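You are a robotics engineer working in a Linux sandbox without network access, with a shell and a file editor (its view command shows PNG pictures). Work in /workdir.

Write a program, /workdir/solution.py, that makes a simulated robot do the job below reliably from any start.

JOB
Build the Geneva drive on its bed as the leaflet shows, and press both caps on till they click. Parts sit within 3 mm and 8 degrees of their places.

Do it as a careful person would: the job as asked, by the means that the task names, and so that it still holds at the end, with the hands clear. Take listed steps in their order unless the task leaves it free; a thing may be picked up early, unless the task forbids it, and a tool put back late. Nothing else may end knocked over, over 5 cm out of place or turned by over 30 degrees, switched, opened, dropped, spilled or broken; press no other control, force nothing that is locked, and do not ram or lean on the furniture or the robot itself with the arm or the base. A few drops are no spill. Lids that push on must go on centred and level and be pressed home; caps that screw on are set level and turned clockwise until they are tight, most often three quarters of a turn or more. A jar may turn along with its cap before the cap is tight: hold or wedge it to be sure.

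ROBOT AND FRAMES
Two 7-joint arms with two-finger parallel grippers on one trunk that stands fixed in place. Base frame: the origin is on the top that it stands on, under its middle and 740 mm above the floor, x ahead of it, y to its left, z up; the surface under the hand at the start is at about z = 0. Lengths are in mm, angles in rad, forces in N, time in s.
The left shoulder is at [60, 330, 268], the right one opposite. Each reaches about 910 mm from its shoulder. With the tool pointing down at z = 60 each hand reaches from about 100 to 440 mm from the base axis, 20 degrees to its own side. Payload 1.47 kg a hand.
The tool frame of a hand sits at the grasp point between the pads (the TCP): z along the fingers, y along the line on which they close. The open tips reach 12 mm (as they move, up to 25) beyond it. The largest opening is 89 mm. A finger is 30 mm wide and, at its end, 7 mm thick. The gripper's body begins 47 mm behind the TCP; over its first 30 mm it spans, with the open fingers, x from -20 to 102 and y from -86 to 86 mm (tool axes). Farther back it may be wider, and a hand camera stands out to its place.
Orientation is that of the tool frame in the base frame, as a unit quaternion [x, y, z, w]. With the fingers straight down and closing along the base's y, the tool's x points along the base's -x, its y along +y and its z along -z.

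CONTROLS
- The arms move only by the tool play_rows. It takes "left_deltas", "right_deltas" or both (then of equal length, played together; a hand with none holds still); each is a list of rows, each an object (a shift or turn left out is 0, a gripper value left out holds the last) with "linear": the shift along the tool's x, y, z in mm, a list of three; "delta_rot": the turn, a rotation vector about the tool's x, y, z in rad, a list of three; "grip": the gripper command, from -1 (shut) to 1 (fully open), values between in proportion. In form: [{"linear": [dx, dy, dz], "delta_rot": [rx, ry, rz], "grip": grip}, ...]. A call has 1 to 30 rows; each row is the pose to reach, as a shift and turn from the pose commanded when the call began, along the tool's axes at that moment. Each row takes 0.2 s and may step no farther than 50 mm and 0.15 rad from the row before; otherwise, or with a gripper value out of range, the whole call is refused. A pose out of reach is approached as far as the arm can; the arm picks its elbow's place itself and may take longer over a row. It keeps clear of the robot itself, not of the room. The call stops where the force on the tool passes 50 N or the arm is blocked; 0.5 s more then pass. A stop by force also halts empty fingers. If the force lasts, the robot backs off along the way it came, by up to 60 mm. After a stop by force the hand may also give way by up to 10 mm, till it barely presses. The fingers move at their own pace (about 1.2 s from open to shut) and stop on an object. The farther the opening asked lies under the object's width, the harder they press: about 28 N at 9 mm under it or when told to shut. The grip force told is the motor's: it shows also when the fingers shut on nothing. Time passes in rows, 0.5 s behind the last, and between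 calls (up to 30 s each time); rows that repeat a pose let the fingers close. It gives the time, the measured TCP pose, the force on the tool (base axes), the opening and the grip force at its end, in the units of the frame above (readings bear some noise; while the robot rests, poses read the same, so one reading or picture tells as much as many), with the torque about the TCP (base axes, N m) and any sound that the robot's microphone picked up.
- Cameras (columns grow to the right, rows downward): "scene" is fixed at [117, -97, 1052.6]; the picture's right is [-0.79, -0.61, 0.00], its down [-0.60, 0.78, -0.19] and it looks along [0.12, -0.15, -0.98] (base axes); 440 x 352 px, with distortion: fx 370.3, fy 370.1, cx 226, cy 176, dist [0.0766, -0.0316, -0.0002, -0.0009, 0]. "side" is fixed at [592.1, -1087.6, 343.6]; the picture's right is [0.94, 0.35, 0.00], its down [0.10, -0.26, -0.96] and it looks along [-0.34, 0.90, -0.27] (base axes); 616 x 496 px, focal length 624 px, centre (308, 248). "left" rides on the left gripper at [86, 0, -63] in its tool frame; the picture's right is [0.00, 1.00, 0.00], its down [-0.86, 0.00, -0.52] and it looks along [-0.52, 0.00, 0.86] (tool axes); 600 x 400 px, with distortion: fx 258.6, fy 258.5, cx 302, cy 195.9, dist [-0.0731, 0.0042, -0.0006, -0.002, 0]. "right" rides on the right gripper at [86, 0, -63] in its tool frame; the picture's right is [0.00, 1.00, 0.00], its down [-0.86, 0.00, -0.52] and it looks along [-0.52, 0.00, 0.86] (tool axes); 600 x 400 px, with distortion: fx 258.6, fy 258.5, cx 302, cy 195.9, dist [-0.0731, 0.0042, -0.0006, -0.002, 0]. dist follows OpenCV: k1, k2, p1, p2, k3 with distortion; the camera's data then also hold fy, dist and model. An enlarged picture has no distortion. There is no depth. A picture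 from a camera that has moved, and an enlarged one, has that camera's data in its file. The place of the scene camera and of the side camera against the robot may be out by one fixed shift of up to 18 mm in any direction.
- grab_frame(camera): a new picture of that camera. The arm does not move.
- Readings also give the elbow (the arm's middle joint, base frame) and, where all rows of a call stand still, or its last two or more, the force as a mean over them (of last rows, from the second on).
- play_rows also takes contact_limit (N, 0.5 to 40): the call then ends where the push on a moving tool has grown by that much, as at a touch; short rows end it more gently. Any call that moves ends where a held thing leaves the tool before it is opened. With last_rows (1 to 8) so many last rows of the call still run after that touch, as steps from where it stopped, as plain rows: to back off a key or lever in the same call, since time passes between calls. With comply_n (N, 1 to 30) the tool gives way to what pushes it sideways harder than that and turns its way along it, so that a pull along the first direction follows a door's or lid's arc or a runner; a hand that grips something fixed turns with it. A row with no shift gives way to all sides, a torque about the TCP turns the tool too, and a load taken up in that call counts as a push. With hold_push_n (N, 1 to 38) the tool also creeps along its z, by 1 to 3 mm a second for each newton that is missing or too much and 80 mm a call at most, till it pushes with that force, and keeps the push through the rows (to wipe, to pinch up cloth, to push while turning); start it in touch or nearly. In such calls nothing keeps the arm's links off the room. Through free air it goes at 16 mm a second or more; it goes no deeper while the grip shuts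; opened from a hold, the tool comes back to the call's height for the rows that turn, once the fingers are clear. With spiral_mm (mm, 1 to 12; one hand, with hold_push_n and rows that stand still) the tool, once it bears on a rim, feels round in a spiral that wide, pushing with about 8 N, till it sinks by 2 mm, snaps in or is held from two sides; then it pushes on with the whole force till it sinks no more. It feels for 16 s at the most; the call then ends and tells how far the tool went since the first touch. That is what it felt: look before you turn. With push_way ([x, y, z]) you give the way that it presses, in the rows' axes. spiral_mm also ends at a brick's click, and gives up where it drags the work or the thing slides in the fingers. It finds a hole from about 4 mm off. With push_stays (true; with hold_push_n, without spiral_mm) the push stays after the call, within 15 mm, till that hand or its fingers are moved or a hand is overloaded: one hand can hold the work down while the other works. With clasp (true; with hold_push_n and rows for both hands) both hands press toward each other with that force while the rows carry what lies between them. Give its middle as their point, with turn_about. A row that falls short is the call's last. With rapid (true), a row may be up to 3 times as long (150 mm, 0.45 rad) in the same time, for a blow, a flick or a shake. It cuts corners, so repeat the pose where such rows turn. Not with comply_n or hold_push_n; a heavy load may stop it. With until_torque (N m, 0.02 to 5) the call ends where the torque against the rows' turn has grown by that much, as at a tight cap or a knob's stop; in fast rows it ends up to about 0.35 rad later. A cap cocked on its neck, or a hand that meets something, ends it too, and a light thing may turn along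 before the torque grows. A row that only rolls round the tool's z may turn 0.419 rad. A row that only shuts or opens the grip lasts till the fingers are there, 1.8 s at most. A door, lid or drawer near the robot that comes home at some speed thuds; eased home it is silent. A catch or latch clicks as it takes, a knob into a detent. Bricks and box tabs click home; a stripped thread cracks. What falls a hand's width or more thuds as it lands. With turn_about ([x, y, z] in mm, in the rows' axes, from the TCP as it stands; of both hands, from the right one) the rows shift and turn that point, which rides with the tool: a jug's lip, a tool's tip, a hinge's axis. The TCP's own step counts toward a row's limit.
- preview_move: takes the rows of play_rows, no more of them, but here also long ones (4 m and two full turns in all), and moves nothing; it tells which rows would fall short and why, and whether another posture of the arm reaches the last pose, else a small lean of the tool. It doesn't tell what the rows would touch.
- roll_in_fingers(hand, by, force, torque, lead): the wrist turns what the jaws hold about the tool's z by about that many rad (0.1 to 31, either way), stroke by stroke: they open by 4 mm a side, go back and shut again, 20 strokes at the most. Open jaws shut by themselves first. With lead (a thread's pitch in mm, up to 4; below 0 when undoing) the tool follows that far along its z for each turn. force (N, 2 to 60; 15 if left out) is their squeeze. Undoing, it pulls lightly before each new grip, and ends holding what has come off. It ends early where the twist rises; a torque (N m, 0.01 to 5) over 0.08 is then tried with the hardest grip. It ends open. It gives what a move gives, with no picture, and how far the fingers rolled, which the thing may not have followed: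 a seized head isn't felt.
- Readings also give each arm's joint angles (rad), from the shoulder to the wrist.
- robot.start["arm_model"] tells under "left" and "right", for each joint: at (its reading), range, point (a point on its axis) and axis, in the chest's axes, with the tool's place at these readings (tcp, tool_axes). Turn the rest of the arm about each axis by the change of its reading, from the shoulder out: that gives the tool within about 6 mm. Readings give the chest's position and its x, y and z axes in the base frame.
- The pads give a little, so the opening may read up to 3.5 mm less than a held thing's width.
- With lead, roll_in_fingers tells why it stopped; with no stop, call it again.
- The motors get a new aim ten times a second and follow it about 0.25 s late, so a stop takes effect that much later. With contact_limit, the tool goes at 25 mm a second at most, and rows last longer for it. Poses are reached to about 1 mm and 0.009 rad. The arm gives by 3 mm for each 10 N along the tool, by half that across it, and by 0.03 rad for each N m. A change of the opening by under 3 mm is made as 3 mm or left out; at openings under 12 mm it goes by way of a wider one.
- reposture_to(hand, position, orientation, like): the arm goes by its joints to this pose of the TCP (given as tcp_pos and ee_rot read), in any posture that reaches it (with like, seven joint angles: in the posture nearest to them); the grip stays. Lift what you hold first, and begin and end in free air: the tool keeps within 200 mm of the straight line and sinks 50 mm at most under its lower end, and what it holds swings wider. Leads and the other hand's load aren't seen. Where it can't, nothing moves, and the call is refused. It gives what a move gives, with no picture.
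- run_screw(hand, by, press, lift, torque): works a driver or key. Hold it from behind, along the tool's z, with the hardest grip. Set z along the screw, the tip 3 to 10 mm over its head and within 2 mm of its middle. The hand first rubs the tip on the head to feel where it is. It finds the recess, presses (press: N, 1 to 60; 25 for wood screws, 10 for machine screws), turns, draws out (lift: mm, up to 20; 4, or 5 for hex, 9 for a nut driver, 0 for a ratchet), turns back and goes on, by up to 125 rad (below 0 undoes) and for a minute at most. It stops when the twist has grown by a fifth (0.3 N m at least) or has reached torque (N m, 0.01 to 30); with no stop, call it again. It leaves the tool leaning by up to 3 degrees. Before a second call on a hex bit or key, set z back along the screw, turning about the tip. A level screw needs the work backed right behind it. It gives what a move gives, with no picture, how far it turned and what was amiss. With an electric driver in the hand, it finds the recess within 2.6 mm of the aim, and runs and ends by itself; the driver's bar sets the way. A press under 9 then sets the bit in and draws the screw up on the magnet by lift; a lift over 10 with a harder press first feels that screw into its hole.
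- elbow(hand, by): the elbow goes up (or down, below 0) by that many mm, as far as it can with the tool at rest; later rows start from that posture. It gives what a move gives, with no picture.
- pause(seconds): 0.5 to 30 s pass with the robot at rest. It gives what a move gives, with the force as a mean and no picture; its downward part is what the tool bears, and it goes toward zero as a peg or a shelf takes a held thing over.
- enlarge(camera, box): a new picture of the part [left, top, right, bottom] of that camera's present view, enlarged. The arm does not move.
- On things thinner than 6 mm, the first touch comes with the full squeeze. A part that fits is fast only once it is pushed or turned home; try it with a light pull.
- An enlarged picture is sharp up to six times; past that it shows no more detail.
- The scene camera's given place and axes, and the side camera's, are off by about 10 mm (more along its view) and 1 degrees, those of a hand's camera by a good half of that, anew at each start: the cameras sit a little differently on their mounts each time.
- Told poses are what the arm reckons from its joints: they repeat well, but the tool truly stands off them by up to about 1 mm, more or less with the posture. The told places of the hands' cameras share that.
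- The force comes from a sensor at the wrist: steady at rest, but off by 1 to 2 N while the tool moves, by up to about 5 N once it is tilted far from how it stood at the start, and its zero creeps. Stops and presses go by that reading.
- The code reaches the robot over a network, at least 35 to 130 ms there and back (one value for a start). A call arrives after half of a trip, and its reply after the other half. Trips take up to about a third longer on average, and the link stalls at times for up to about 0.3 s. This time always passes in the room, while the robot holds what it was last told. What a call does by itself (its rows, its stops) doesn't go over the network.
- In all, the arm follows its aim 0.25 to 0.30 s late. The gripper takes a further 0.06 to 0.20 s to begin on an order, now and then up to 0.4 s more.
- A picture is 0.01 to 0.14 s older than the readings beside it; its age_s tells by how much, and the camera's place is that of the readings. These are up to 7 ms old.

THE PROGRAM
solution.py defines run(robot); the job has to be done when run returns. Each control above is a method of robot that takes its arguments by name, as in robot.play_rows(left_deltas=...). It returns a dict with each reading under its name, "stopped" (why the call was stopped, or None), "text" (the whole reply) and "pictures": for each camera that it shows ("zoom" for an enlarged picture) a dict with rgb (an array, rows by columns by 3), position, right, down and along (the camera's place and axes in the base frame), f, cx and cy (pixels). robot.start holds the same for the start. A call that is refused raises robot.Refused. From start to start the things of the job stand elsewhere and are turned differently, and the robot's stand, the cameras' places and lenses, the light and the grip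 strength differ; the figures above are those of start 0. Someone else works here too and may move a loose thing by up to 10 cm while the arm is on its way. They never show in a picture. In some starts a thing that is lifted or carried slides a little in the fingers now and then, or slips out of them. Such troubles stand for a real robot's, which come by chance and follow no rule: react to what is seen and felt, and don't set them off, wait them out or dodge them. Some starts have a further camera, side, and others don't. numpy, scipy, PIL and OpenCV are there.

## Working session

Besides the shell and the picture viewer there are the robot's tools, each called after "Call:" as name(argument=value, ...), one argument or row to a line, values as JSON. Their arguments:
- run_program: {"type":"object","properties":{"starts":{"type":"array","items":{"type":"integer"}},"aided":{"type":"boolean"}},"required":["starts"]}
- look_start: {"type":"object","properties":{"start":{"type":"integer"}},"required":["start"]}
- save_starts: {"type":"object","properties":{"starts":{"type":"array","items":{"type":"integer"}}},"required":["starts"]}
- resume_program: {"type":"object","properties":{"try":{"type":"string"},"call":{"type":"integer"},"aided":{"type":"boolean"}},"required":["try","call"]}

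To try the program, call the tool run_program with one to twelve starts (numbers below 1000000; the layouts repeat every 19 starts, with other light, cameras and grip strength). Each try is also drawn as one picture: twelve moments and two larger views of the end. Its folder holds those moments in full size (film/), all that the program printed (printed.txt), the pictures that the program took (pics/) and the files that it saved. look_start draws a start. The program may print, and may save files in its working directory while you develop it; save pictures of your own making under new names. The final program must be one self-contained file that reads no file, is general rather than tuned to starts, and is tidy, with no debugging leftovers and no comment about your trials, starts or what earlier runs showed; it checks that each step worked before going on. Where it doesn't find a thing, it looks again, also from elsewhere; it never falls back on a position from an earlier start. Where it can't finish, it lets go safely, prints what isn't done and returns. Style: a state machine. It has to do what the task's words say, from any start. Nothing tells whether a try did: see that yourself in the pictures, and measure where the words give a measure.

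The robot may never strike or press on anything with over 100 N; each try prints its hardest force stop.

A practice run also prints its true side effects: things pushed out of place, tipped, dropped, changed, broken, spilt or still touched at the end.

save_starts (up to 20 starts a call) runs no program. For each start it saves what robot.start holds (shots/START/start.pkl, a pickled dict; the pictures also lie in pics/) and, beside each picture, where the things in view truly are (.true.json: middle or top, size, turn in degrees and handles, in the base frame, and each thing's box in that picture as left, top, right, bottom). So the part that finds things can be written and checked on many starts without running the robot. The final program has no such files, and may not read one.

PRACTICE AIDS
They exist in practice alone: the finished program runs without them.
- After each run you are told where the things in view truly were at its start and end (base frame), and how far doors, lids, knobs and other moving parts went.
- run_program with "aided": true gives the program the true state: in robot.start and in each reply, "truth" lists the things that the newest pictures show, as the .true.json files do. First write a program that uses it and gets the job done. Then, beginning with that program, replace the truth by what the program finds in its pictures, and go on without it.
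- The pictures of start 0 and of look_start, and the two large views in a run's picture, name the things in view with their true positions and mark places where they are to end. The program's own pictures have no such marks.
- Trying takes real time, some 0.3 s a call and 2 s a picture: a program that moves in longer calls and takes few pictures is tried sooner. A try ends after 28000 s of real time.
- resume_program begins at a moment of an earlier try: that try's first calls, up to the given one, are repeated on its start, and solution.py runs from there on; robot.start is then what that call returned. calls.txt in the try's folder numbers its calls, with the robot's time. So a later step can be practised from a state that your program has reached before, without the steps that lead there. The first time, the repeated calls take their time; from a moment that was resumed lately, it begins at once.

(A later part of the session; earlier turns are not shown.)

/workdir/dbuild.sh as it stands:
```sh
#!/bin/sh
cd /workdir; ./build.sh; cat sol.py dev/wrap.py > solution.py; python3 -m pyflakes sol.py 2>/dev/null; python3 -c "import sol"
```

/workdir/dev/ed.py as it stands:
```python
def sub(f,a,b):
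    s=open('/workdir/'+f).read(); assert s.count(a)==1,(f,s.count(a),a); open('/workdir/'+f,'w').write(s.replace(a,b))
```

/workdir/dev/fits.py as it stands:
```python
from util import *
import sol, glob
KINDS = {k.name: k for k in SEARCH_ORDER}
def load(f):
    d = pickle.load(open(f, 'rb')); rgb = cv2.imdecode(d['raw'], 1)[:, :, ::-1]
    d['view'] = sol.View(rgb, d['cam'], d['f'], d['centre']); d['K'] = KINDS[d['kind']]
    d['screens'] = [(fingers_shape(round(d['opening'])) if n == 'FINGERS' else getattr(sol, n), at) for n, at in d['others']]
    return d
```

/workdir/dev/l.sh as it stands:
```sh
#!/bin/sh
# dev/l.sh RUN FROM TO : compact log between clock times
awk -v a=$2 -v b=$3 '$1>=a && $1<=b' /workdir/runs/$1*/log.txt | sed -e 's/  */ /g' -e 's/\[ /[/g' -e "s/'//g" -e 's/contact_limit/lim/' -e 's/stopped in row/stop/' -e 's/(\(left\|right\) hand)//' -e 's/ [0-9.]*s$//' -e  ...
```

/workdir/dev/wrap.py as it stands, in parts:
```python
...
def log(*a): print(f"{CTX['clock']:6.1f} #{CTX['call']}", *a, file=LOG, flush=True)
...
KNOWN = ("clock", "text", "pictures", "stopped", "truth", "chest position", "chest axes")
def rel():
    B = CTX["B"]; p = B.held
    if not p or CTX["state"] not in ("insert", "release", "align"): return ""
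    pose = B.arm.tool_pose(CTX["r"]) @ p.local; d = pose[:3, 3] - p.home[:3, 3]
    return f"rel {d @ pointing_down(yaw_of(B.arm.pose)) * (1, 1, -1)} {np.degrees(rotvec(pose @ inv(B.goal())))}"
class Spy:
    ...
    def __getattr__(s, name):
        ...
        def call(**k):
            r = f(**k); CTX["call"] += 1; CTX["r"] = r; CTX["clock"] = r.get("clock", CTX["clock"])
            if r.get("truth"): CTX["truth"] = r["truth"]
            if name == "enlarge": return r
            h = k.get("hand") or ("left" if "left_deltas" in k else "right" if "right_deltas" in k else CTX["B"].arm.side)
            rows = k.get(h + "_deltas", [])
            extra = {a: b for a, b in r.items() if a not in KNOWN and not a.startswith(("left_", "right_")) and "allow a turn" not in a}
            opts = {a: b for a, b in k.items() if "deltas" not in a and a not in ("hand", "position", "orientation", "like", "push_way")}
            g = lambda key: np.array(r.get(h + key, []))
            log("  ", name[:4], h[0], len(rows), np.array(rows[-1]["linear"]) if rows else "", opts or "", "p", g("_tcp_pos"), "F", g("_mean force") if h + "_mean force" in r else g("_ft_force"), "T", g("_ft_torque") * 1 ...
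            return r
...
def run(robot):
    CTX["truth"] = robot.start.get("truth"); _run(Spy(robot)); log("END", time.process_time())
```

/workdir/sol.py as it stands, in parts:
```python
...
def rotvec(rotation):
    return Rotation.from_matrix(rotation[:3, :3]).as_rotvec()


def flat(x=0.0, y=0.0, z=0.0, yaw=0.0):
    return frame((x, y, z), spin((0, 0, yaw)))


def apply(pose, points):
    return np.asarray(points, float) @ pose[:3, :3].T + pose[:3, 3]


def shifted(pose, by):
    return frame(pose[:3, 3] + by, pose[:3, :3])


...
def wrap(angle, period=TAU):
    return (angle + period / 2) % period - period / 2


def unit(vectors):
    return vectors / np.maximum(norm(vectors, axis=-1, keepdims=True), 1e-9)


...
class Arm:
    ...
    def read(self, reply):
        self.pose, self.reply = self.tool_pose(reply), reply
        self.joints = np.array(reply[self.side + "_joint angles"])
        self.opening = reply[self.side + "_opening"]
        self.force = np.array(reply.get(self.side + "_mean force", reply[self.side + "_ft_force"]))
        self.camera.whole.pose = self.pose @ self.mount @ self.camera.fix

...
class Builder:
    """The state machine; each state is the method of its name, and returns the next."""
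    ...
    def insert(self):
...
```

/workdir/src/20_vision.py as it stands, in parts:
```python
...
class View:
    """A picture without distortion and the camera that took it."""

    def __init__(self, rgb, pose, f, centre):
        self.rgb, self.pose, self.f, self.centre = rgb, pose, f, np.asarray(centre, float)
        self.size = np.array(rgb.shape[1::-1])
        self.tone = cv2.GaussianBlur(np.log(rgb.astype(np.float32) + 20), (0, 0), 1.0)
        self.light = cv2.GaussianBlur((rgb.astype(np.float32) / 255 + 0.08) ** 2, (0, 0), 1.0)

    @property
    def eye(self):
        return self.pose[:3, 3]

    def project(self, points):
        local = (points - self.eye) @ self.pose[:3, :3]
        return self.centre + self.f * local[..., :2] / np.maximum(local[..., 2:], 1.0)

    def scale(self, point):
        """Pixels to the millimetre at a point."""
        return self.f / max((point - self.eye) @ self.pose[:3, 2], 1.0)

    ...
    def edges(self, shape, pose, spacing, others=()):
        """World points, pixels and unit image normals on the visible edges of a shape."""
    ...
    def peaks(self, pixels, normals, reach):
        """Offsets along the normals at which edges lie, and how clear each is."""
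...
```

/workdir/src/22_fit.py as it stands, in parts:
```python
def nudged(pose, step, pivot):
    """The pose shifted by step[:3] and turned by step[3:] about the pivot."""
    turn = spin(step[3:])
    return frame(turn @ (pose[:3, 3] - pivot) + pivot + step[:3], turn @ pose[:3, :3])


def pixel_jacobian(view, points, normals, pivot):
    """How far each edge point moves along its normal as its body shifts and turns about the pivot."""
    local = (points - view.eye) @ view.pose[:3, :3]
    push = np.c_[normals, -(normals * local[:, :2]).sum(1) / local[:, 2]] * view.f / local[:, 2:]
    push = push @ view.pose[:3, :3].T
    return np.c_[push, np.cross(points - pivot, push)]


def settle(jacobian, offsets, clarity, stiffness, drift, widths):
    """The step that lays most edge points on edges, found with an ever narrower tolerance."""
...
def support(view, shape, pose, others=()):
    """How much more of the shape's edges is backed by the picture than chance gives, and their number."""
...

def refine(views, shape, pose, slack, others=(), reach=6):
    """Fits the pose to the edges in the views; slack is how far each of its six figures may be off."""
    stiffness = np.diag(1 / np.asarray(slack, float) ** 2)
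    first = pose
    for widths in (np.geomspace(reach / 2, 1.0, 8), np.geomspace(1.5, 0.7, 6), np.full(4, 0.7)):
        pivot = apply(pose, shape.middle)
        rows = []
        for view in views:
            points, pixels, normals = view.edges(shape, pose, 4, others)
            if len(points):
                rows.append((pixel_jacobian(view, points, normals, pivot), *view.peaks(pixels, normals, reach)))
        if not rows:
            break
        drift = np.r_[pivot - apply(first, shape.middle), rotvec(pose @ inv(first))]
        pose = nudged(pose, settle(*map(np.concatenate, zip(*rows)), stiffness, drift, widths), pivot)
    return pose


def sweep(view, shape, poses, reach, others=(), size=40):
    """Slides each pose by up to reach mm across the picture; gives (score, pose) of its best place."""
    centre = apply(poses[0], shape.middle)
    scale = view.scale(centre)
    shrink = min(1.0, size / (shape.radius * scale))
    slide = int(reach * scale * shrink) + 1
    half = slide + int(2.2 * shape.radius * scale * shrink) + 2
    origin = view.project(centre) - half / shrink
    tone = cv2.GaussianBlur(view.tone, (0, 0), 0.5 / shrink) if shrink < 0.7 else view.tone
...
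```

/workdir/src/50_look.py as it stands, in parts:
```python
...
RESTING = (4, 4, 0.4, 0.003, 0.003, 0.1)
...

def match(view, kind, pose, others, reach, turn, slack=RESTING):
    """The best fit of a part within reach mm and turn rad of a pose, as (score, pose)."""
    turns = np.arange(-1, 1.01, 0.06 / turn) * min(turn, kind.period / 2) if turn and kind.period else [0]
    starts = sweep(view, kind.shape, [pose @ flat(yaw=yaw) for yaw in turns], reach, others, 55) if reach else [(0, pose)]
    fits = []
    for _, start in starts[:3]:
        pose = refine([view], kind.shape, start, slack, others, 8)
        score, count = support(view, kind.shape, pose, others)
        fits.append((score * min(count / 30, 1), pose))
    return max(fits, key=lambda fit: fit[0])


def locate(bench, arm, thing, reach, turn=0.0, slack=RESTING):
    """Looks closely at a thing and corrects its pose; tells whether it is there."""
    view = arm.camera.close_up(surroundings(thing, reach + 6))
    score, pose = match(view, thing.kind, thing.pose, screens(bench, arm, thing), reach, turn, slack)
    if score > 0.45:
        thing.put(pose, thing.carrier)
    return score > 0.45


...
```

Call:
run_program(
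  starts=[0,1,2,3,4,5,6,7],
  aided=true,
)

```text
start 0: the program ran to its end; ended at 215 s after 149 calls; force stops 0; side effects: none; picture: runs/016_start0/film.png
truly, at the start (base frame, mm): drive bed middle [322.0, -333.0, 38.0], turned -125.0 degrees; short collar middle [166.0, 140.0, 4.0], turned 165.0 degrees; tall collar middle [447.0, -77.0, 9.0], turned -101.0 degrees; crank wheel middle [173.0, -5.0, 22.0], turned -137.0 degrees; pin roller middle [291.0, -170.0, 5.0], turned 36.0 degrees; star wheel middle [564.0, -427.0, 17.0], turned -37.0 degrees; crank handle middle [103.0, -174.0, 20.0], turned -180.0 degrees; index dial middle [454.0, -214.0, 5.0], turned 61.0 degrees; dial pointer middle [339.0, 2.0, 33.0], turned -29.0 degrees; post cap middle [541.0, -214.0, 8.0], turned -89.0 degrees; post cap middle [454.0, -599.0, 8.0], turned -78.0 degrees; leaflet middle [588.0, 12.0, 133.0], turned -46.0 degrees; pointer block middle [337.0, 3.0, 11.0], turned -29.0 degrees
truly, at the end (base frame, mm): drive bed middle [322.0, -333.0, 38.0], turned -125.0 degrees; short collar middle [352.0, -291.0, 19.0], turned 101.0 degrees; tall collar middle [502.0, -87.0, 9.0], turned -100.0 degrees; crank wheel middle [173.0, -5.0, 22.0], turned -137.0 degrees; pin roller middle [291.0, -170.0, 5.0], turned 36.0 degrees; star wheel middle [564.0, -427.0, 17.0], turned -37.0 degrees; crank handle middle [103.0, -174.0, 20.0], turned -180.0 degrees; index dial middle [454.0, -214.0, 5.0], turned 61.0 degrees; dial pointer middle [339.0, 2.0, 33.0], turned -29.0 degrees; post cap middle [541.0, -214.0, 8.0], turned -89.0 degrees; post cap middle [454.0, -599.0, 8.0], turned -78.0 degrees
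calibrate: the looks at the bed disagree
calibrate: the arm falls short
choose: no way to take the tall collar to its place
choose: no way to take the tall collar to its place

start 1: the program ran to its end; ended at 199 s after 134 calls; force stops 0; side effects: none; picture: runs/016_start1/film.png
truly, at the start (base frame, mm): drive bed middle [369.0, -357.0, 38.0], turned 49.0 degrees; short collar middle [56.0, -104.0, 4.0], turned 52.0 degrees; tall collar middle [559.0, -546.0, 9.0], turned -110.0 degrees; crank wheel middle [280.0, -97.0, 22.0], turned 94.0 degrees; pin roller middle [224.0, -314.0, 5.0], turned 168.0 degrees; star wheel middle [620.0, -368.0, 17.0], turned 125.0 degrees; crank handle middle [307.0, -226.0, 20.0], turned -29.0 degrees; index dial middle [404.0, -557.0, 5.0], turned -57.0 degrees; dial pointer middle [326.0, 17.0, 34.0], turned -40.0 degrees; post cap middle [504.0, -475.0, 8.0], turned 97.0 degrees; post cap middle [444.0, -458.0, 8.0], turned -12.0 degrees; leaflet middle [534.0, 46.0, 133.0], turned -48.0 degrees; pointer block middle [325.0, 18.0, 11.0], turned -40.0 degrees
truly, at the end (base frame, mm): drive bed middle [369.0, -357.0, 38.0], turned 49.0 degrees; short collar middle [56.0, -104.0, 4.0], turned 52.0 degrees; tall collar middle [559.0, -546.0, 9.0], turned -110.0 degrees; crank wheel middle [280.0, -97.0, 22.0], turned 94.0 degrees; pin roller middle [224.0, -314.0, 5.0], turned 168.0 degrees; star wheel middle [620.0, -368.0, 17.0], turned 125.0 degrees; crank handle middle [307.0, -226.0, 20.0], turned -29.0 degrees; index dial middle [404.0, -557.0, 5.0], turned -57.0 degrees; dial pointer middle [326.0, 17.0, 34.0], turned -40.0 degrees; post cap middle [504.0, -475.0, 8.0], turned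 97.0 degrees; post cap middle [444.0, -458.0, 8.0], turned -12.0 degrees; pointer block middle [325.0, 18.0, 11.0], turned -40.0 degrees; leaflet middle [534.0, 46.0, 133.0], turned -48.0 degrees
calibrate: the looks at the bed disagree
calibrate: the looks at the bed disagree
calibrate: the looks at the bed disagree
calibrate: the looks at the bed disagree

start 2: the program did not end by itself; ended at 38293 s after 26365 calls; force stops 0; side effects: none; picture: runs/016_start2/film.png
truly, at the start (base frame, mm): drive bed middle [330.0, -248.0, 38.0], turned 129.0 degrees; short collar middle [158.0, -332.0, 4.0], turned -101.0 degrees; tall collar middle [540.0, -550.0, 9.0], turned 115.0 degrees; crank wheel middle [124.0, 183.0, 22.0], turned 121.0 degrees; pin roller middle [223.0, -104.0, 5.0], turned 69.0 degrees; star wheel middle [594.0, -340.0, 17.0], turned -160.0 degrees; crank handle middle [166.0, -90.0, 20.0], turned 28.0 degrees; index dial middle [581.0, -175.0, 5.0], turned -44.0 degrees; dial pointer middle [434.0, -41.0, 34.0], turned -22.0 degrees; post cap middle [521.0, -437.0, 8.0], turned -168.0 degrees; post cap middle [385.0, -438.0, 8.0], turned 22.0 degrees; pointer block middle [433.0, -40.0, 11.0], turned -22.0 degrees; leaflet middle [567.0, 63.0, 133.0], turned -47.0 degrees
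truly, at the end (base frame, mm): drive bed middle [330.0, -248.0, 38.0], turned 129.0 degrees; short collar middle [158.0, -332.0, 4.0], turned -101.0 degrees; tall collar middle [540.0, -550.0, 9.0], turned 115.0 degrees; crank wheel middle [124.0, 183.0, 22.0], turned 121.0 degrees; pin roller middle [223.0, -104.0, 5.0], turned 69.0 degrees; star wheel middle [594.0, -340.0, 17.0], turned -160.0 degrees; crank handle middle [166.0, -90.0, 20.0], turned 28.0 degrees; index dial middle [581.0, -175.0, 5.0], turned -44.0 degrees; dial pointer middle [434.0, -41.0, 34.0], turned -22.0 degrees; post cap middle [521.0, -437.0, 8.0], turned -168.0 degrees; post cap middle [385.0, -438.0, 8.0], turned 22.0 degrees

start 3: the program ran to its end; ended at 214 s after 138 calls; force stops 0; side effects: none; picture: runs/016_start3/film.png
truly, at the start (base frame, mm): drive bed middle [357.0, -209.0, 38.0], turned -45.0 degrees; short collar middle [238.0, 141.0, 4.0], turned 98.0 degrees; tall collar middle [237.0, -307.0, 9.0], turned -94.0 degrees; crank wheel middle [100.0, -154.0, 22.0], turned -145.0 degrees; pin roller middle [92.0, 124.0, 5.0], turned -66.0 degrees; star wheel middle [530.0, -321.0, 17.0], turned -45.0 degrees; crank handle middle [191.0, -234.0, 20.0], turned -23.0 degrees; index dial middle [254.0, -18.0, 5.0], turned -128.0 degrees; dial pointer middle [356.0, -3.0, 33.0], turned -30.0 degrees; post cap middle [411.0, -91.0, 8.0], turned -1.0 degrees; post cap middle [415.0, -537.0, 8.0], turned 176.0 degrees; leaflet middle [584.0, 12.0, 133.0], turned -40.0 degrees; pointer block middle [355.0, -2.0, 11.0], turned -30.0 degrees
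truly, at the end (base frame, mm): drive bed middle [357.0, -209.0, 38.0], turned -45.0 degrees; short collar middle [320.0, -172.0, 19.0], turned 39.0 degrees; tall collar middle [237.0, -307.0, 9.0], turned -94.0 degrees; crank wheel middle [100.0, -154.0, 22.0], turned -145.0 degrees; pin roller middle [92.0, 124.0, 5.0], turned -66.0 degrees; star wheel middle [530.0, -321.0, 17.0], turned -45.0 degrees; crank handle middle [191.0, -234.0, 20.0], turned -23.0 degrees; index dial middle [254.0, -18.0, 5.0], turned -128.0 degrees; dial pointer middle [356.0, -3.0, 33.0], turned -30.0 degrees; post cap middle [411.0, -91.0, 8.0], turned -1.0 degrees; post cap middle [415.0, -537.0, 8.0], turned 176.0 degrees
calibrate: the looks at the bed disagree
choose: no way to take the tall collar to its place
choose: no way to take the tall collar to its place
choose: no way to take the tall collar to its place

start 4: the program ran to its end; ended at 226 s after 140 calls; force stops 0; side effects: gd crank is still touched; picture: runs/016_start4/film.png
truly, at the start (base frame, mm): drive bed middle [389.0, 35.0, 38.0], turned 3.0 degrees; short collar middle [712.0, -32.0, 4.0], turned 43.0 degrees; tall collar middle [591.0, -142.0, 9.0], turned 58.0 degrees; crank wheel middle [71.0, 138.0, 22.0], turned 38.0 degrees; pin roller middle [226.0, 135.0, 5.0], turned -139.0 degrees; star wheel middle [811.0, 16.0, 17.0], turned 88.0 degrees; crank handle middle [371.0, -133.0, 20.0], turned -131.0 degrees; index dial middle [557.0, 87.0, 5.0], turned 159.0 degrees; dial pointer middle [371.0, 167.0, 34.0], turned 17.0 degrees; post cap middle [675.0, -99.0, 8.0], turned -154.0 degrees; post cap middle [691.0, 54.0, 8.0], turned 132.0 degrees; pointer block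 middle [370.0, 166.0, 11.0], turned 17.0 degrees; leaflet middle [572.0, 329.0, 133.0], turned 0.0 degrees
truly, at the end (base frame, mm): drive bed middle [389.0, 35.0, 38.0], turned 3.0 degrees; short collar middle [338.0, 32.0, 19.0], turned 30.0 degrees; tall collar middle [407.0, 36.0, 24.0], turned 92.0 degrees; crank wheel middle [137.0, 128.0, 120.0], turned -11.0 degrees; pin roller middle [226.0, 135.0, 5.0], turned -139.0 degrees; star wheel middle [811.0, 16.0, 17.0], turned 88.0 degrees; crank handle middle [371.0, -133.0, 20.0], turned -131.0 degrees; index dial middle [557.0, 87.0, 5.0], turned 159.0 degrees; dial pointer middle [371.0, 167.0, 34.0], turned 17.0 degrees; post cap middle [675.0, -99.0, 8.0], turned -154.0 degrees; post cap middle [691.0, 54.0, 8.0], turned 132.0 degrees; pointer block middle [370.0, 166.0, 11.0], turned 17.0 degrees
carry: the arm falls short
carry: the arm falls short
carry: the arm falls short
carry: the arm falls short

start 5: the program ran to its end; ended at 118 s after 87 calls; force stops 0; side effects: none; picture: runs/016_start5/film.png
truly, at the start (base frame, mm): drive bed middle [355.0, -192.0, 38.0], turned -38.0 degrees; short collar middle [132.0, -224.0, 4.0], turned 40.0 degrees; tall collar middle [491.0, -535.0, 9.0], turned -8.0 degrees; crank wheel middle [185.0, 142.0, 22.0], turned 68.0 degrees; pin roller middle [196.0, -121.0, 5.0], turned 161.0 degrees; star wheel middle [590.0, -249.0, 17.0], turned 139.0 degrees; crank handle middle [125.0, 17.0, 20.0], turned 62.0 degrees; index dial middle [413.0, -425.0, 5.0], turned 171.0 degrees; dial pointer middle [271.0, 53.0, 34.0], turned -59.0 degrees; post cap middle [216.0, -236.0, 8.0], turned 35.0 degrees; post cap middle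 [529.0, -363.0, 8.0], turned 3.0 degrees; leaflet middle [551.0, 66.0, 133.0], turned -43.0 degrees; pointer block middle [271.0, 55.0, 11.0], turned -59.0 degrees
truly, at the end (base frame, mm): drive bed middle [355.0, -192.0, 38.0], turned -38.0 degrees; short collar middle [132.0, -224.0, 4.0], turned 40.0 degrees; tall collar middle [491.0, -535.0, 9.0], turned -8.0 degrees; crank wheel middle [185.0, 142.0, 22.0], turned 68.0 degrees; pin roller middle [196.0, -121.0, 5.0], turned 161.0 degrees; star wheel middle [590.0, -249.0, 17.0], turned 139.0 degrees; crank handle middle [125.0, 17.0, 20.0], turned 62.0 degrees; index dial middle [413.0, -425.0, 5.0], turned 171.0 degrees; dial pointer middle [271.0, 53.0, 34.0], turned -59.0 degrees; post cap middle [216.0, -236.0, 8.0], turned 35.0 degrees; post cap middle [529.0, -363.0, 8.0], turned 3.0 degrees
calibrate: the looks at the bed disagree
choose: no way to take the short collar to its place
choose: no way to take the short collar to its place
choose: no way to take the short collar to its place

start 6: the program ran to its end; ended at 176 s after 115 calls; force stops 0; side effects: none; picture: runs/016_start6/film.png
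truly, at the start (base frame, mm): drive bed middle [244.0, -219.0, 38.0], turned -134.0 degrees; short collar middle [407.0, -116.0, 4.0], turned 63.0 degrees; tall collar middle [369.0, -81.0, 9.0], turned 114.0 degrees; crank wheel middle [176.0, 81.0, 22.0], turned -144.0 degrees; pin roller middle [253.0, -62.0, 5.0], turned 45.0 degrees; star wheel middle [508.0, -319.0, 17.0], turned 52.0 degrees; crank handle middle [102.0, -110.0, 20.0], turned 147.0 degrees; index dial middle [332.0, -428.0, 5.0], turned 52.0 degrees; dial pointer middle [318.0, -16.0, 34.0], turned -40.0 degrees; post cap middle [455.0, -527.0, 8.0], turned 133.0 degrees; post cap middle [458.0, -93.0, 8.0], turned 44.0 degrees; leaflet middle [592.0, 1.0, 133.0], turned -47.0 degrees; pointer block middle [317.0, -15.0, 11.0], turned -40.0 degrees
truly, at the end (base frame, mm): drive bed middle [244.0, -219.0, 38.0], turned -134.0 degrees; short collar middle [280.0, -182.0, 19.0], turned 94.0 degrees; tall collar middle [369.0, -81.0, 9.0], turned 114.0 degrees; crank wheel middle [176.0, 81.0, 22.0], turned -144.0 degrees; pin roller middle [253.0, -62.0, 5.0], turned 45.0 degrees; star wheel middle [508.0, -319.0, 17.0], turned 52.0 degrees; crank handle middle [102.0, -110.0, 20.0], turned 147.0 degrees; index dial middle [332.0, -428.0, 5.0], turned 52.0 degrees; dial pointer middle [318.0, -16.0, 34.0], turned -40.0 degrees; post cap middle [455.0, -527.0, 8.0], turned 133.0 degrees; post cap middle [458.0, -93.0, 8.0], turned 44.0 degrees
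calibrate: the arm falls short
choose: no way to take the tall collar to its place
choose: no way to take the tall collar to its place
choose: no way to take the tall collar to its place

start 7: the program ran to its end; ended at 450 s after 279 calls; force stops 0; side effects: none; picture: runs/016_start7/film.png
truly, at the start (base frame, mm): drive bed middle [488.0, -67.0, 38.0], turned 91.0 degrees; short collar middle [620.0, 89.0, 4.0], turned -168.0 degrees; tall collar middle [704.0, 49.0, 9.0], turned -107.0 degrees; crank wheel middle [228.0, -1.0, 22.0], turned -63.0 degrees; pin roller middle [363.0, -144.0, 5.0], turned -53.0 degrees; star wheel middle [858.0, 10.0, 17.0], turned -21.0 degrees; crank handle middle [478.0, -307.0, 20.0], turned -41.0 degrees; index dial middle [699.0, -88.0, 5.0], turned -49.0 degrees; dial pointer middle [358.0, 82.0, 34.0], turned 1.0 degrees; post cap middle [822.0, -249.0, 8.0], turned -103.0 degrees; post cap middle [597.0, -89.0, 8.0], turned -56.0 degrees; pointer block middle [356.0, 82.0, 11.0], turned 1.0 degrees; leaflet middle [571.0, 258.0, 133.0], turned -2.0 degrees
truly, at the end (base frame, mm): drive bed middle [488.0, -67.0, 38.0], turned 91.0 degrees; short collar middle [488.0, -119.0, 19.0], turned -165.0 degrees; tall collar middle [487.0, -49.0, 24.0], turned -129.0 degrees; crank wheel middle [489.0, -120.0, 45.0], turned -80.0 degrees; pin roller middle [495.0, -154.0, 36.0], turned -81.0 degrees; star wheel middle [487.0, -50.0, 49.0], turned -28.0 degrees; crank handle middle [491.0, -133.0, 76.0], turned -80.0 degrees; index dial middle [699.0, -88.0, 5.0], turned -49.0 degrees; dial pointer middle [358.0, 82.0, 34.0], turned 1.0 degrees; post cap middle [822.0, -249.0, 8.0],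 turned -103.0 degrees; post cap middle [597.0, -89.0, 8.0], turned -56.0 degrees; pointer block middle [356.0, 82.0, 11.0], turned 1.0 degrees; leaflet middle [571.0, 258.0, 133.0], turned -2.0 degrees
insert: the roller stops 7.8 mm short
approach: the arm falls short
survey: the arm falls short
survey: the arm falls short
survey: the arm falls short
```

```bash
cd /workdir; python3 dev/s.py 016 all
```

```text
0 END 214.0 shor(-1.6,0.5,-0.1)
      43.0 #26 mount [-4.2 -1.5 -4.5] [-0.3 -0.1 0.3] misfit 3.70 err [-1.6 -1.7 1.5] -0.4 tilt 0
       43.0 #26 !! Trouble the looks at the bed disagree
       75.0 #49 mount [-3.8 -2.5 -6.3] [-0.3 -0.3 0.4] misfit 1.69 err [-0.4 -0.2 1.5] -0.5 tilt 0
       193.2 #123 !! Trouble the arm falls short
       209.4 #138 !! Trouble no way to take the tall collar to its place
       214.0 #149 !! Trouble no way to take the tall collar to its place
1 END 199.2 
      41.5 #25 mount [ 9.9 -3. 7.8] [-0.1 -1. 0.6] misfit 15.06 err [ 4.9 -1. 1.5] -0.3 tilt 0
       41.5 #25 !! Trouble the looks at the bed disagree
       74.1 #48 mount [ 7.9 -2.7 11.2] [ 0. -0.8 0.3] misfit 7.81 err [3.3 0. 1.5] 0.1 tilt 0
       74.1 #48 !! Trouble the looks at the bed disagree
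       107.4 #71 mount [ 7.3 -3.8 10.9] [-0.2 -0.7 0.5] misfit 7.84 err [ 3.6 -0.4 1.5] -0.1 tilt 0
       107.4 #71 !! Trouble the looks at the bed disagree
       199.2 #134 mount [ 9.6 -1.7 7.9] [ 0.1 -1. 0.4] misfit 19.74 err [ 4.6 -0.2 1.5] -0.2 tilt 0
       199.2 #134 !! Trouble the looks at the bed disagree
2 CRASH 38292.1 
3 END 213.5 shor(-0.4,0.6,-0.7)
      44.4 #26 mount [1.4 1.8 6.7] [-0.2 -0.1 1.1] misfit 1.32 err [-0.1 0.3 1.5] -0.2 tilt 0
       181.5 #102 mount [4.3 0. 2.6] [ 0.2 0.4 -0.1] misfit 2.57 err [0.4 0.5 1.5] 0.0 tilt 0
       181.5 #102 !! Trouble the looks at the bed disagree
       195.7 #116 !! Trouble no way to take the tall collar to its place
       204.6 #127 !! Trouble no way to take the tall collar to its place
       213.5 #138 !! Trouble no way to take the tall collar to its place
4 END 225.6 shor(0.1,-0.5,-0.4) tall(-1.0,0.6,-0.3)
      52.0 #28 mount [ 1.3 -3.8 9.7] [ 0.2 -0.7 0.1] misfit 0.75 err [ 1.1 -0.4 1.5] 0.2 tilt 0
       148.6 #81 mount [-0.8 -4.7 1.5] [ 0.2 0.2 -0.2] misfit 1.07 err [ 0.9 -0. 1.5] -0.1 tilt 0
       205.6 #119 !! Trouble the arm falls short
       212.3 #126 !! Trouble the arm falls short
       218.9 #133 !! Trouble the arm falls short
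       225.6 #140 !! Trouble the arm falls short
5 END 116.5 
      42.3 #26 mount [ 1.4 -6.6 -3.2] [-0.5 -0.2 -0. ] misfit 1.56 err [0.7 0. 1.5] 0.2 tilt 0
       87.1 #51 mount [-0.2 -0.3 -5.8] [ 0.1 -0.5 -0.4] misfit 3.63 err [-0.1 -0.5 1.5] 0.9 tilt 0
       87.1 #51 !! Trouble the looks at the bed disagree
       101.3 #65 !! Trouble no way to take the short collar to its place
       108.8 #76 !! Trouble no way to take the short collar to its place
       116.5 #87 !! Trouble no way to take the short collar to its place
6 END 174.6 shor(-0.8,0.3,-1.5)
      45.6 #27 mount [ 1.4 -1.1 -1.1] [-0.7 0.5 0.1] misfit 2.40 err [-0.5 -0.6 1.5] -0.0 tilt 0
       139.2 #79 !! Trouble the arm falls short
       155.0 #93 !! Trouble no way to take the tall collar to its place
       164.7 #104 !! Trouble no way to take the tall collar to its place
       174.6 #115 !! Trouble no way to take the tall collar to its place
7 END 450.1 shor(-0.5,-0.6,-0.5) tall(-2.1,-0.0,-0.9) cran(-0.8,0.2,-0.8) roll@(-0.6,-0.3,-1.2) star(0.1,-1.0,-0.3) hand(-0.1,-0.1,0.1)
      54.0 #28 mount [ 3.5 -7.4 4.2] [ 0.6 -0.3 -0.3] misfit 1.15 err [-0.2 -0.9 1.5] 0.5 tilt 0
       155.7 #81 mount [ 3. -8.7 3.5] [-0.5 -0.2 -0.1] misfit 1.74 err [-0.5 -0.5 1.5] 0.5 tilt 0
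       302.2 #171 !! Trouble the roller stops 7.8 mm short
       427.1 #255 !! Trouble the arm falls short
       435.4 #263 !! Trouble the arm falls short
       442.8 #271 !! Trouble the arm falls short
       450.1 #279 !! Trouble the arm falls short
```

```bash
cd /workdir
du -sh runs/016_start2; dev/l.sh 016_start2 0 130 | cut -c1-170 | grep -v " play \| repo " | head -50; mkdir -p /tmp/keep; cp runs/016_start2/fit00[1-9].* runs/016_start2/fit01*.* /tmp/keep/; head -300 runs/016_start2/log.txt > /tmp/keep/log.txt; df -h /workdir | tail -1
```

```text
6.2G	runs/016_start2
 0.0 #0 SURVEY 
 18.7 #14 stock1 bed [-7.2 -18.3 1.5] -0.7
 18.7 #14 CHOOSE 
 18.7 #14 CALIBRATE 
 29.3 #18 fit2 bed 0.70 n=849 moved [2.8 24.6 -18.5] [-0.3 -0.3 -0.1] err [-4.4 6.2 -17. ] -0.8 tilt 0
 34.5 #20 elbo r 0 {by: 200} p [343. -273.7 176. ] F [-0.2 -0.1 0.2] o 88.8 {right hand out of reach, approached as far as the arm can: row 1} 
 34.5 #21 fit3 bed 0.54 n=787 moved [9.3 -4.9 -11.2] [-1.3 -0.3 -0.5] err [5.1 1.1 -9.7] -1.3 tilt 0
 38.0 #23 fit4 bed 0.45 n=986 moved [0. 7.8 -2.1] [2. -2. -0.] err [5.3 8. -0.6] -1.3 tilt 0
 38.0 #23 SURVEY 
 50.2 #35 stock5 bed [-7.2 -18.3 1.5] -0.7
 50.2 #35 CHOOSE 
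 50.2 #35 CALIBRATE 
 61.0 #39 fit6 bed 0.54 n=834 moved [6.8 26.6 -10.1] [0.7 -0.2 -0.4] err [-0.4 8.3 -8.6] -1.1 tilt 0
 65.0 #41 fit7 bed 0.53 n=786 moved [5.4 -7.4 -11.3] [-1.3 -0.3 -0.2] err [5.1 1.4 -9.8] -1.2 tilt 0
 68.5 #43 fit8 bed 0.45 n=975 moved [-0.2 7.5 -2.7] [1.9 -1.9 -0. ] err [5.1 8. -1.2] -1.3 tilt 0
 70.9 #45 fit9 bed 0.30 n=1023 moved [-2.7 -2.2 -4. ] [2.2 0.1 -0.7] err [3.7 7.1 -2.5] -2.0 tilt 0
 70.9 #45 SURVEY 
 80.5 #57 stock10 bed [-7.2 -18.3 1.5] -0.7
 80.5 #57 CHOOSE 
 80.5 #57 CALIBRATE 
 91.5 #61 fit11 bed 0.54 n=869 moved [8.9 24.6 -10. ] [-0.5 -0.9 0.3] err [1.7 6.2 -8.5] -0.4 tilt 0
 95.4 #63 fit12 bed 0.53 n=770 moved [3.7 -5. -10.7] [-1.3 -0.2 -0.8] err [6. 0.9 -9.2] -1.1 tilt 0
 99.0 #65 fit13 bed 0.45 n=962 moved [-4. 8.4 -6.7] [0.3 -1.7 1. ] err [2.1 8.4 -5.2] -0.1 tilt 0
 99.0 #65 SURVEY 
 104.9 #67 elbo r 0 {by: 200} p [349.9 -601.7 507.7] F [-0.4 0. 0.1] o 88.8 {right hand out of reach, approached as far as the arm can: row 1} 
 110.8 #78 stock14 bed [-7.2 -18.3 1.5] -0.7
 110.8 #78 CHOOSE 
 110.8 #78 CALIBRATE 
 121.7 #81 elbo r 0 {by: 200} p [451.2 -233.4 427.4] F [-0.3 0.3 0.3] o 88.8 {right hand out of reach, approached as far as the arm can: row 1} 
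 123.1 #83 fit15 bed 0.69 n=853 moved [2.7 24.8 -18.5] [-0.3 -0.4 -0.1] err [-4.5 6.5 -17. ] -0.8 tilt 0
 127.1 #85 fit16 bed 0.57 n=777 moved [9.2 -4.7 -11.8] [-1.2 -0.4 -0.7] err [5. 1.5 -10.3] -1.4 tilt 0
/dev/vda        252G  8.6G   73G  11% /
```

```bash
cd /workdir; dev/l.sh 016_start1 19 42 | cut -c1-170;  dev/l.sh 016_start0 19 43 | grep "fit\|mount" | cut -c1-170; dev/l.sh 016_start5 50 88 | grep "fit\|mount" | cut -c1-170
```

```text
 23.0 #15 repo r 0 p [59.9 -749.9 510.3] F [-0.1 0.4 0.6] o 88.8 
 27.7 #16 play r 20 [-414.8 -427.3 173.3] p [486.9 -333.3 337.1] F [0.3 0.1 0. ] o 88.8 
 27.7 #17 fit2 bed 0.48 n=824 moved [23. -21.9 3.5] [6. 5.8 0.8] err [9.9 1.9 5. ] -0.1 tilt 0
 31.9 #18 play r 16 [-108.3 52.4 164.1] p [378.2 -385. 173.9] F [0. 0.1 0.4] o 88.8 
 31.9 #19 fit3 bed 0.47 n=754 moved [5.8 -6. 6.4] [3. 4.2 0.9] err [11.7 0. 7.9] 0.8 tilt 0
 35.4 #20 play r 13 [-118.8 -68.3 -24.9] p [433.2 -259.8 198.5] F [0.1 0. -0.2] o 88.8 
 35.4 #21 fit4 bed 0.65 n=783 moved [-0.1 -0.2 12.6] [0.7 0.2 -0.6] err [8.7 1.9 14.1] 0.2 tilt 0
 37.9 #22 play r 7 [0.1 199.9 0.1] p [418.4 -459.8 198.2] F [0.2 0.3 0.5] o 88.8 
 37.9 #23 fit5 bed 0.51 n=845 moved [-2.6 1.3 5.6] [2. 3.9 1. ] err [6. 3.6 7.1] 1.2 tilt 0
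 41.5 #24 play r 13 [-47.9 -136.6 24.8] p [381.7 -319.1 173.5] F [0.1 0.3 0.4] o 88.8 
 41.5 #25 fit6 bed 0.46 n=728 moved [-6.3 -2.3 12. ] [1.1 -0.9 -0.4] err [-3. 2.7 13.5] 0.9 tilt 0
 41.5 #25 mount [9.9 -3. 7.8] [-0.1 -1. 0.6] misfit 15.06 err [4.9 -1. 1.5] -0.3 tilt 0
 41.5 #25 !! Trouble the looks at the bed disagree
 41.5 #25 RECOVER 
 41.5 #25 SURVEY 
 28.8 #17 fit2 bed 0.69 n=771 moved [-6.4 -16.9 -4.9] [0.3 -0.2 2.3] err [-3.4 -6.3 -3.4] -0.1 tilt 0
 34.0 #20 fit3 bed 0.60 n=773 moved [-3.3 5.1 -0.8] [-0.2 -0.5 -0.1] err [-6.6 -1. 0.7] -0.2 tilt 0
 37.4 #22 fit4 bed 0.74 n=749 moved [2.6 -4.3 -4. ] [0.3 -0.4 0.2] err [-3.7 -5.4 -2.5] 0.0 tilt 0
 39.6 #24 fit5 bed 0.77 n=841 moved [-1.9 -0.4 -5.4] [0.2 -0.5 -0.2] err [-5.3 -5.6 -3.9] -0.2 tilt 0
 43.0 #26 fit6 bed 0.81 n=733 moved [8.6 -0.1 -4.5] [0.4 -0.3 0.3] err [3.6 -5.5 -3. ] 0.1 tilt 0
 43.0 #26 mount [-4.2 -1.5 -4.5] [-0.3 -0.1 0.3] misfit 3.70 err [-1.6 -1.7 1.5] -0.4 tilt 0
 53.7 #38 fit7 bed 0.77 n=641 moved [-0.2 -14. 6.6] [-1. 0.4 -0.3] err [0.5 -14. 8.1] -0.2 tilt 0
 73.5 #43 fit9 bed 0.64 n=720 moved [-4.6 -1.2 -4.7] [0.3 0.8 0.2] err [-3.9 -1.2 -3.2] 0.3 tilt 0
 77.8 #45 fit10 bed 0.46 n=1143 moved [5.5 4.2 -4. ] [2. 0.7 1.7] err [1.1 3.3 -2.5] 2.0 tilt 0
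 81.3 #47 fit11 bed 0.71 n=701 moved [-5.2 -2.7 -3.5] [-0.4 0.2 -1.5] err [-4.7 2. -2. ] 0.5 tilt 0
 83.6 #49 fit12 bed 0.72 n=762 moved [0.3 0.4 -5.9] [-0. 0.5 0.2] err [-4.5 2.1 -4.4] 0.7 tilt 0
 87.1 #51 fit13 bed 0.64 n=886 moved [2.4 -6.7 -5.8] [0. -0. -0.4] err [-2.5 -4.6 -4.3] 0.3 tilt 0
 87.1 #51 mount [-0.2 -0.3 -5.8] [0.1 -0.5 -0.4] misfit 3.63 err [-0.1 -0.5 1.5] 0.9 tilt 0
```

```bash
cd /workdir; rm -rf runs/016_start2; mkdir runs/016_start2; cp /tmp/keep/* runs/016_start2/; python3 - <<'E'
import sys; sys.path.insert(0,'dev')
from ed import sub
sub('dev/wrap.py','CTX["call"] += 1; CTX["r"] = r;','guard(); CTX["call"] += 1; CTX["r"] = r;')
sub('dev/wrap.py','def rel():','''T0 = time.time()
def guard():
    if CTX["clock"] > 2200 or CTX["call"] > 1500 or time.process_time() > 900: log("GUARD"); raise SystemError("dev guard")
def rel():''')
sub('src/20_vision.py','''    @property
    def eye(self):''','''    def reduced(self, by):
        rgb = cv2.resize(self.rgb, None, fx=1 / by, fy=1 / by, interpolation=cv2.INTER_AREA)
        return View(rgb, self.pose, self.f / by, (self.centre + 0.5) / by - 0.5)

    @property
    def eye(self):''')
s=open('src/50_look.py').read()
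a=s.index('def match('); b=s.index('def locate(')
s=s[:a]+'''def match(view, kind, pose, others, reach, turn, slack=RESTING):
    """The best fit of a thing within reach mm and turn rad of a pose, as (score, pose)."""
    turns = np.arange(-1, 1.01, 0.06 / turn) * min(turn, kind.period / 2) if turn and kind.period else [0]
    ranges = (-1.8, -0.9, 0, 0.9, 1.8) if slack[2] > 3 else [0]
    toward = unit(view.eye - apply(pose, kind.shape.middle))
    poses = [shifted(pose @ flat(yaw=yaw), toward * step * slack[2]) for yaw in turns for step in ranges]
    starts = [start for _, start in sweep(view, kind.shape, poses, reach, others, 55)[:3]]
    coarse = view.reduced(int(np.clip(kind.shape.radius * view.scale(pose[:3, 3]) / 50, 1, 4)))
    starts += [refine(coarse, kind.shape, start, slack, others) for start in starts[:2]]
    fits = []
    for start in starts:
        pose = refine(view, kind.shape, start, slack, others)
        score, count = support(view, kind.shape, pose, others)
        fits.append((score * min(count / 30, 1), pose))
    return max(fits, key=lambda fit: fit[0])


'''+s[b:]
open('src/50_look.py','w').write(s)
s=open('src/22_fit.py').read()
a=s.index('def refine('); b=s.index('def sweep(')
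s=s[:a]+'''def refine(view, shape, pose, slack, others=()):
    """Fits the pose to the edges in the view; slack is how far each of its six figures may be off."""
    stiffness = np.diag(1 / np.asarray(slack, float) ** 2)
    first = pose
    for widths in (np.geomspace(4, 1, 8), np.geomspace(1.5, 0.7, 6), np.full(4, 0.7)):
        pivot = apply(pose, shape.middle)
        points, pixels, normals = view.edges(shape, pose, 4, others)
        if not len(points):
            break
        drift = np.r_[pivot - apply(first, shape.middle), rotvec(pose @ inv(first))]
        step = settle(pixel_jacobian(view, points, normals, pivot), *view.peaks(pixels, normals, 8), stiffness, drift, widths)
        pose = nudged(pose, step, pivot)
    return pose


'''+s[b:]
open('src/22_fit.py','w').write(s)
E
./build.sh; cat > dev/refit.py <<'E'
from fits import *
n = 0; t = time.time(); R = []
for f in sorted(glob.glob(sys.argv[1])):
    d = load(f)
    if d['state'] not in sys.argv[2].split(','): continue
    old = support(d['view'], d['K'].shape, d['pose'], d['screens'])[0]
    sc, p = match(d['view'], d['K'], d['start'], d['screens'], *d['args'], **d['kw']); n += 1; R.append(sc)
    if abs(sc - old) > 0.04 or sc < 0.6: print(f[5:], d['kind'], '%.2f -> %.2f' % (old, sc), apply(p, d['K'].shape.middle) - apply(d['pose'], d['K'].shape.middle), np.degrees(rotvec(p @ inv(d['start']))))
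print(n, np.mean(R), (time.time() - t) / n)
E
python3 dev/refit.py 'runs/016_*/fit*.pkl' calibrate,survey
```

```text
016_start0/fit003.pkl bed 0.60 -> 0.78 [ 0.5   4.65 -4.56] [ 0.11 -0.03  0.08]
016_start1/fit002.pkl bed 0.48 -> 0.64 [-0.87  1.77 10.07] [0.56 0.39 1.17]
016_start1/fit003.pkl bed 0.47 -> 0.78 [-8.1  -7.19  7.41] [-0.03 -0.46  0.48]
016_start1/fit005.pkl bed 0.51 -> 0.73 [ 2.77 -1.73  9.28] [0.3  0.19 0.21]
016_start1/fit006.pkl bed 0.46 -> 0.75 [4.2  5.3  1.37] [-0.17  0.71 -1.06]
016_start1/fit009.pkl bed 0.55 -> 0.79 [-4.56 -5.7   4.21] [ 0.01 -0.48  0.01]
016_start1/fit011.pkl bed 0.50 -> 0.73 [ 3.29 -0.61  8.11] [0.35 0.18 0.17]
016_start1/fit012.pkl bed 0.51 -> 0.75 [2.83 3.29 0.8 ] [-0.17  0.66 -0.76]
016_start1/fit015.pkl bed 0.54 -> 0.81 [-4.79 -5.94  4.82] [-0.01 -0.49 -0.05]
016_start1/fit017.pkl bed 0.50 -> 0.74 [3.72 0.97 7.33] [0.32 0.16 0.18]
016_start1/fit018.pkl bed 0.49 -> 0.75 [3.32 4.16 0.91] [-0.13  0.59 -0.09]
016_start1/fit020.pkl bed 0.58 -> 0.66 [0.09 0.14 1.58] [ 0.47  0.35 -0.42]
016_start1/fit021.pkl bed 0.55 -> 0.80 [-4.43 -5.58  4.25] [-0.01 -0.5  -0.17]
016_start1/fit023.pkl bed 0.51 -> 0.73 [ 2.79 -1.48  9.05] [0.32 0.18 0.18]
016_start1/fit024.pkl bed 0.44 -> 0.74 [1.25 6.13 7.5 ] [-0.17  0.69 -1.14]
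016_start1/fit026.pkl bed 0.46 -> 0.63 [-0.54  0.87 11.48] [0.57 0.36 1.15]
016_start1/fit027.pkl bed 0.42 -> 0.81 [ 0.32 -8.09  9.57] [ 0.03 -0.44  0.09]
016_start1/fit029.pkl bed 0.47 -> 0.63 [-0.09 -0.39 13.53] [0.52 0.3  1.18]
016_start1/fit030.pkl bed 0.45 -> 0.80 [-7.86 -7.02  6.47] [-0.01 -0.49 -0.39]
016_start1/fit032.pkl bed 0.49 -> 0.73 [ 3.28 -0.51  8.22] [0.31 0.16 0.33]
016_start1/fit033.pkl bed 0.49 -> 0.74 [3.25 3.64 0.98] [-0.2   0.69 -0.7 ]
016_start2/fit003.pkl bed 0.54 -> 0.81 [-1.7   5.46 -7.39] [-0.22 -0.62 -0.19]
016_start2/fit004.pkl bed 0.45 -> 0.72 [-12.07  -2.88 -17.1 ] [-0.2  -0.53  0.58]
016_start2/fit006.pkl bed 0.54 -> 0.69 [-4.32 -2.11 -8.7 ] [-0.33 -0.27 -0.09]
016_start2/fit007.pkl bed 0.53 -> 0.80 [-1.7   5.27 -7.42] [-0.24 -0.55  0.06]
016_start2/fit008.pkl bed 0.45 -> 0.72 [-11.77  -2.85 -16.6 ] [-0.19 -0.52  0.56]
016_start2/fit009.pkl bed 0.30 -> 0.61 [ -6.18  -2.11 -11.84] [-0.52 -0.51  0.94]
016_start2/fit011.pkl bed 0.54 -> 0.70 [-6.08  0.13 -8.57] [-0.36 -0.32 -0.07]
016_start2/fit012.pkl bed 0.53 -> 0.81 [-2.21  5.78 -7.72] [-0.2  -0.61 -0.61]
016_start2/fit013.pkl bed 0.45 -> 0.72 [ -8.92  -3.41 -12.42] [-0.18 -0.54  0.44]
016_start2/fit016.pkl bed 0.57 -> 0.81 [-1.43  5.13 -6.95] [-0.17 -0.6  -0.2 ]
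016_start2/fit017.pkl bed 0.40 -> 0.72 [ -8.38  -7.83 -17.89] [-0.21 -0.56  0.71]
016_start2/fit019.pkl bed 0.54 -> 0.70 [-6.07  0.28 -8.44] [-0.37 -0.31 -0.09]
016_start5/fit010.pkl bed 0.46 -> 0.69 [ 1.14  2.17 -1.48] [0.59 0.33 0.26]
106 0.7228053656389128 0.23324631295114193
```

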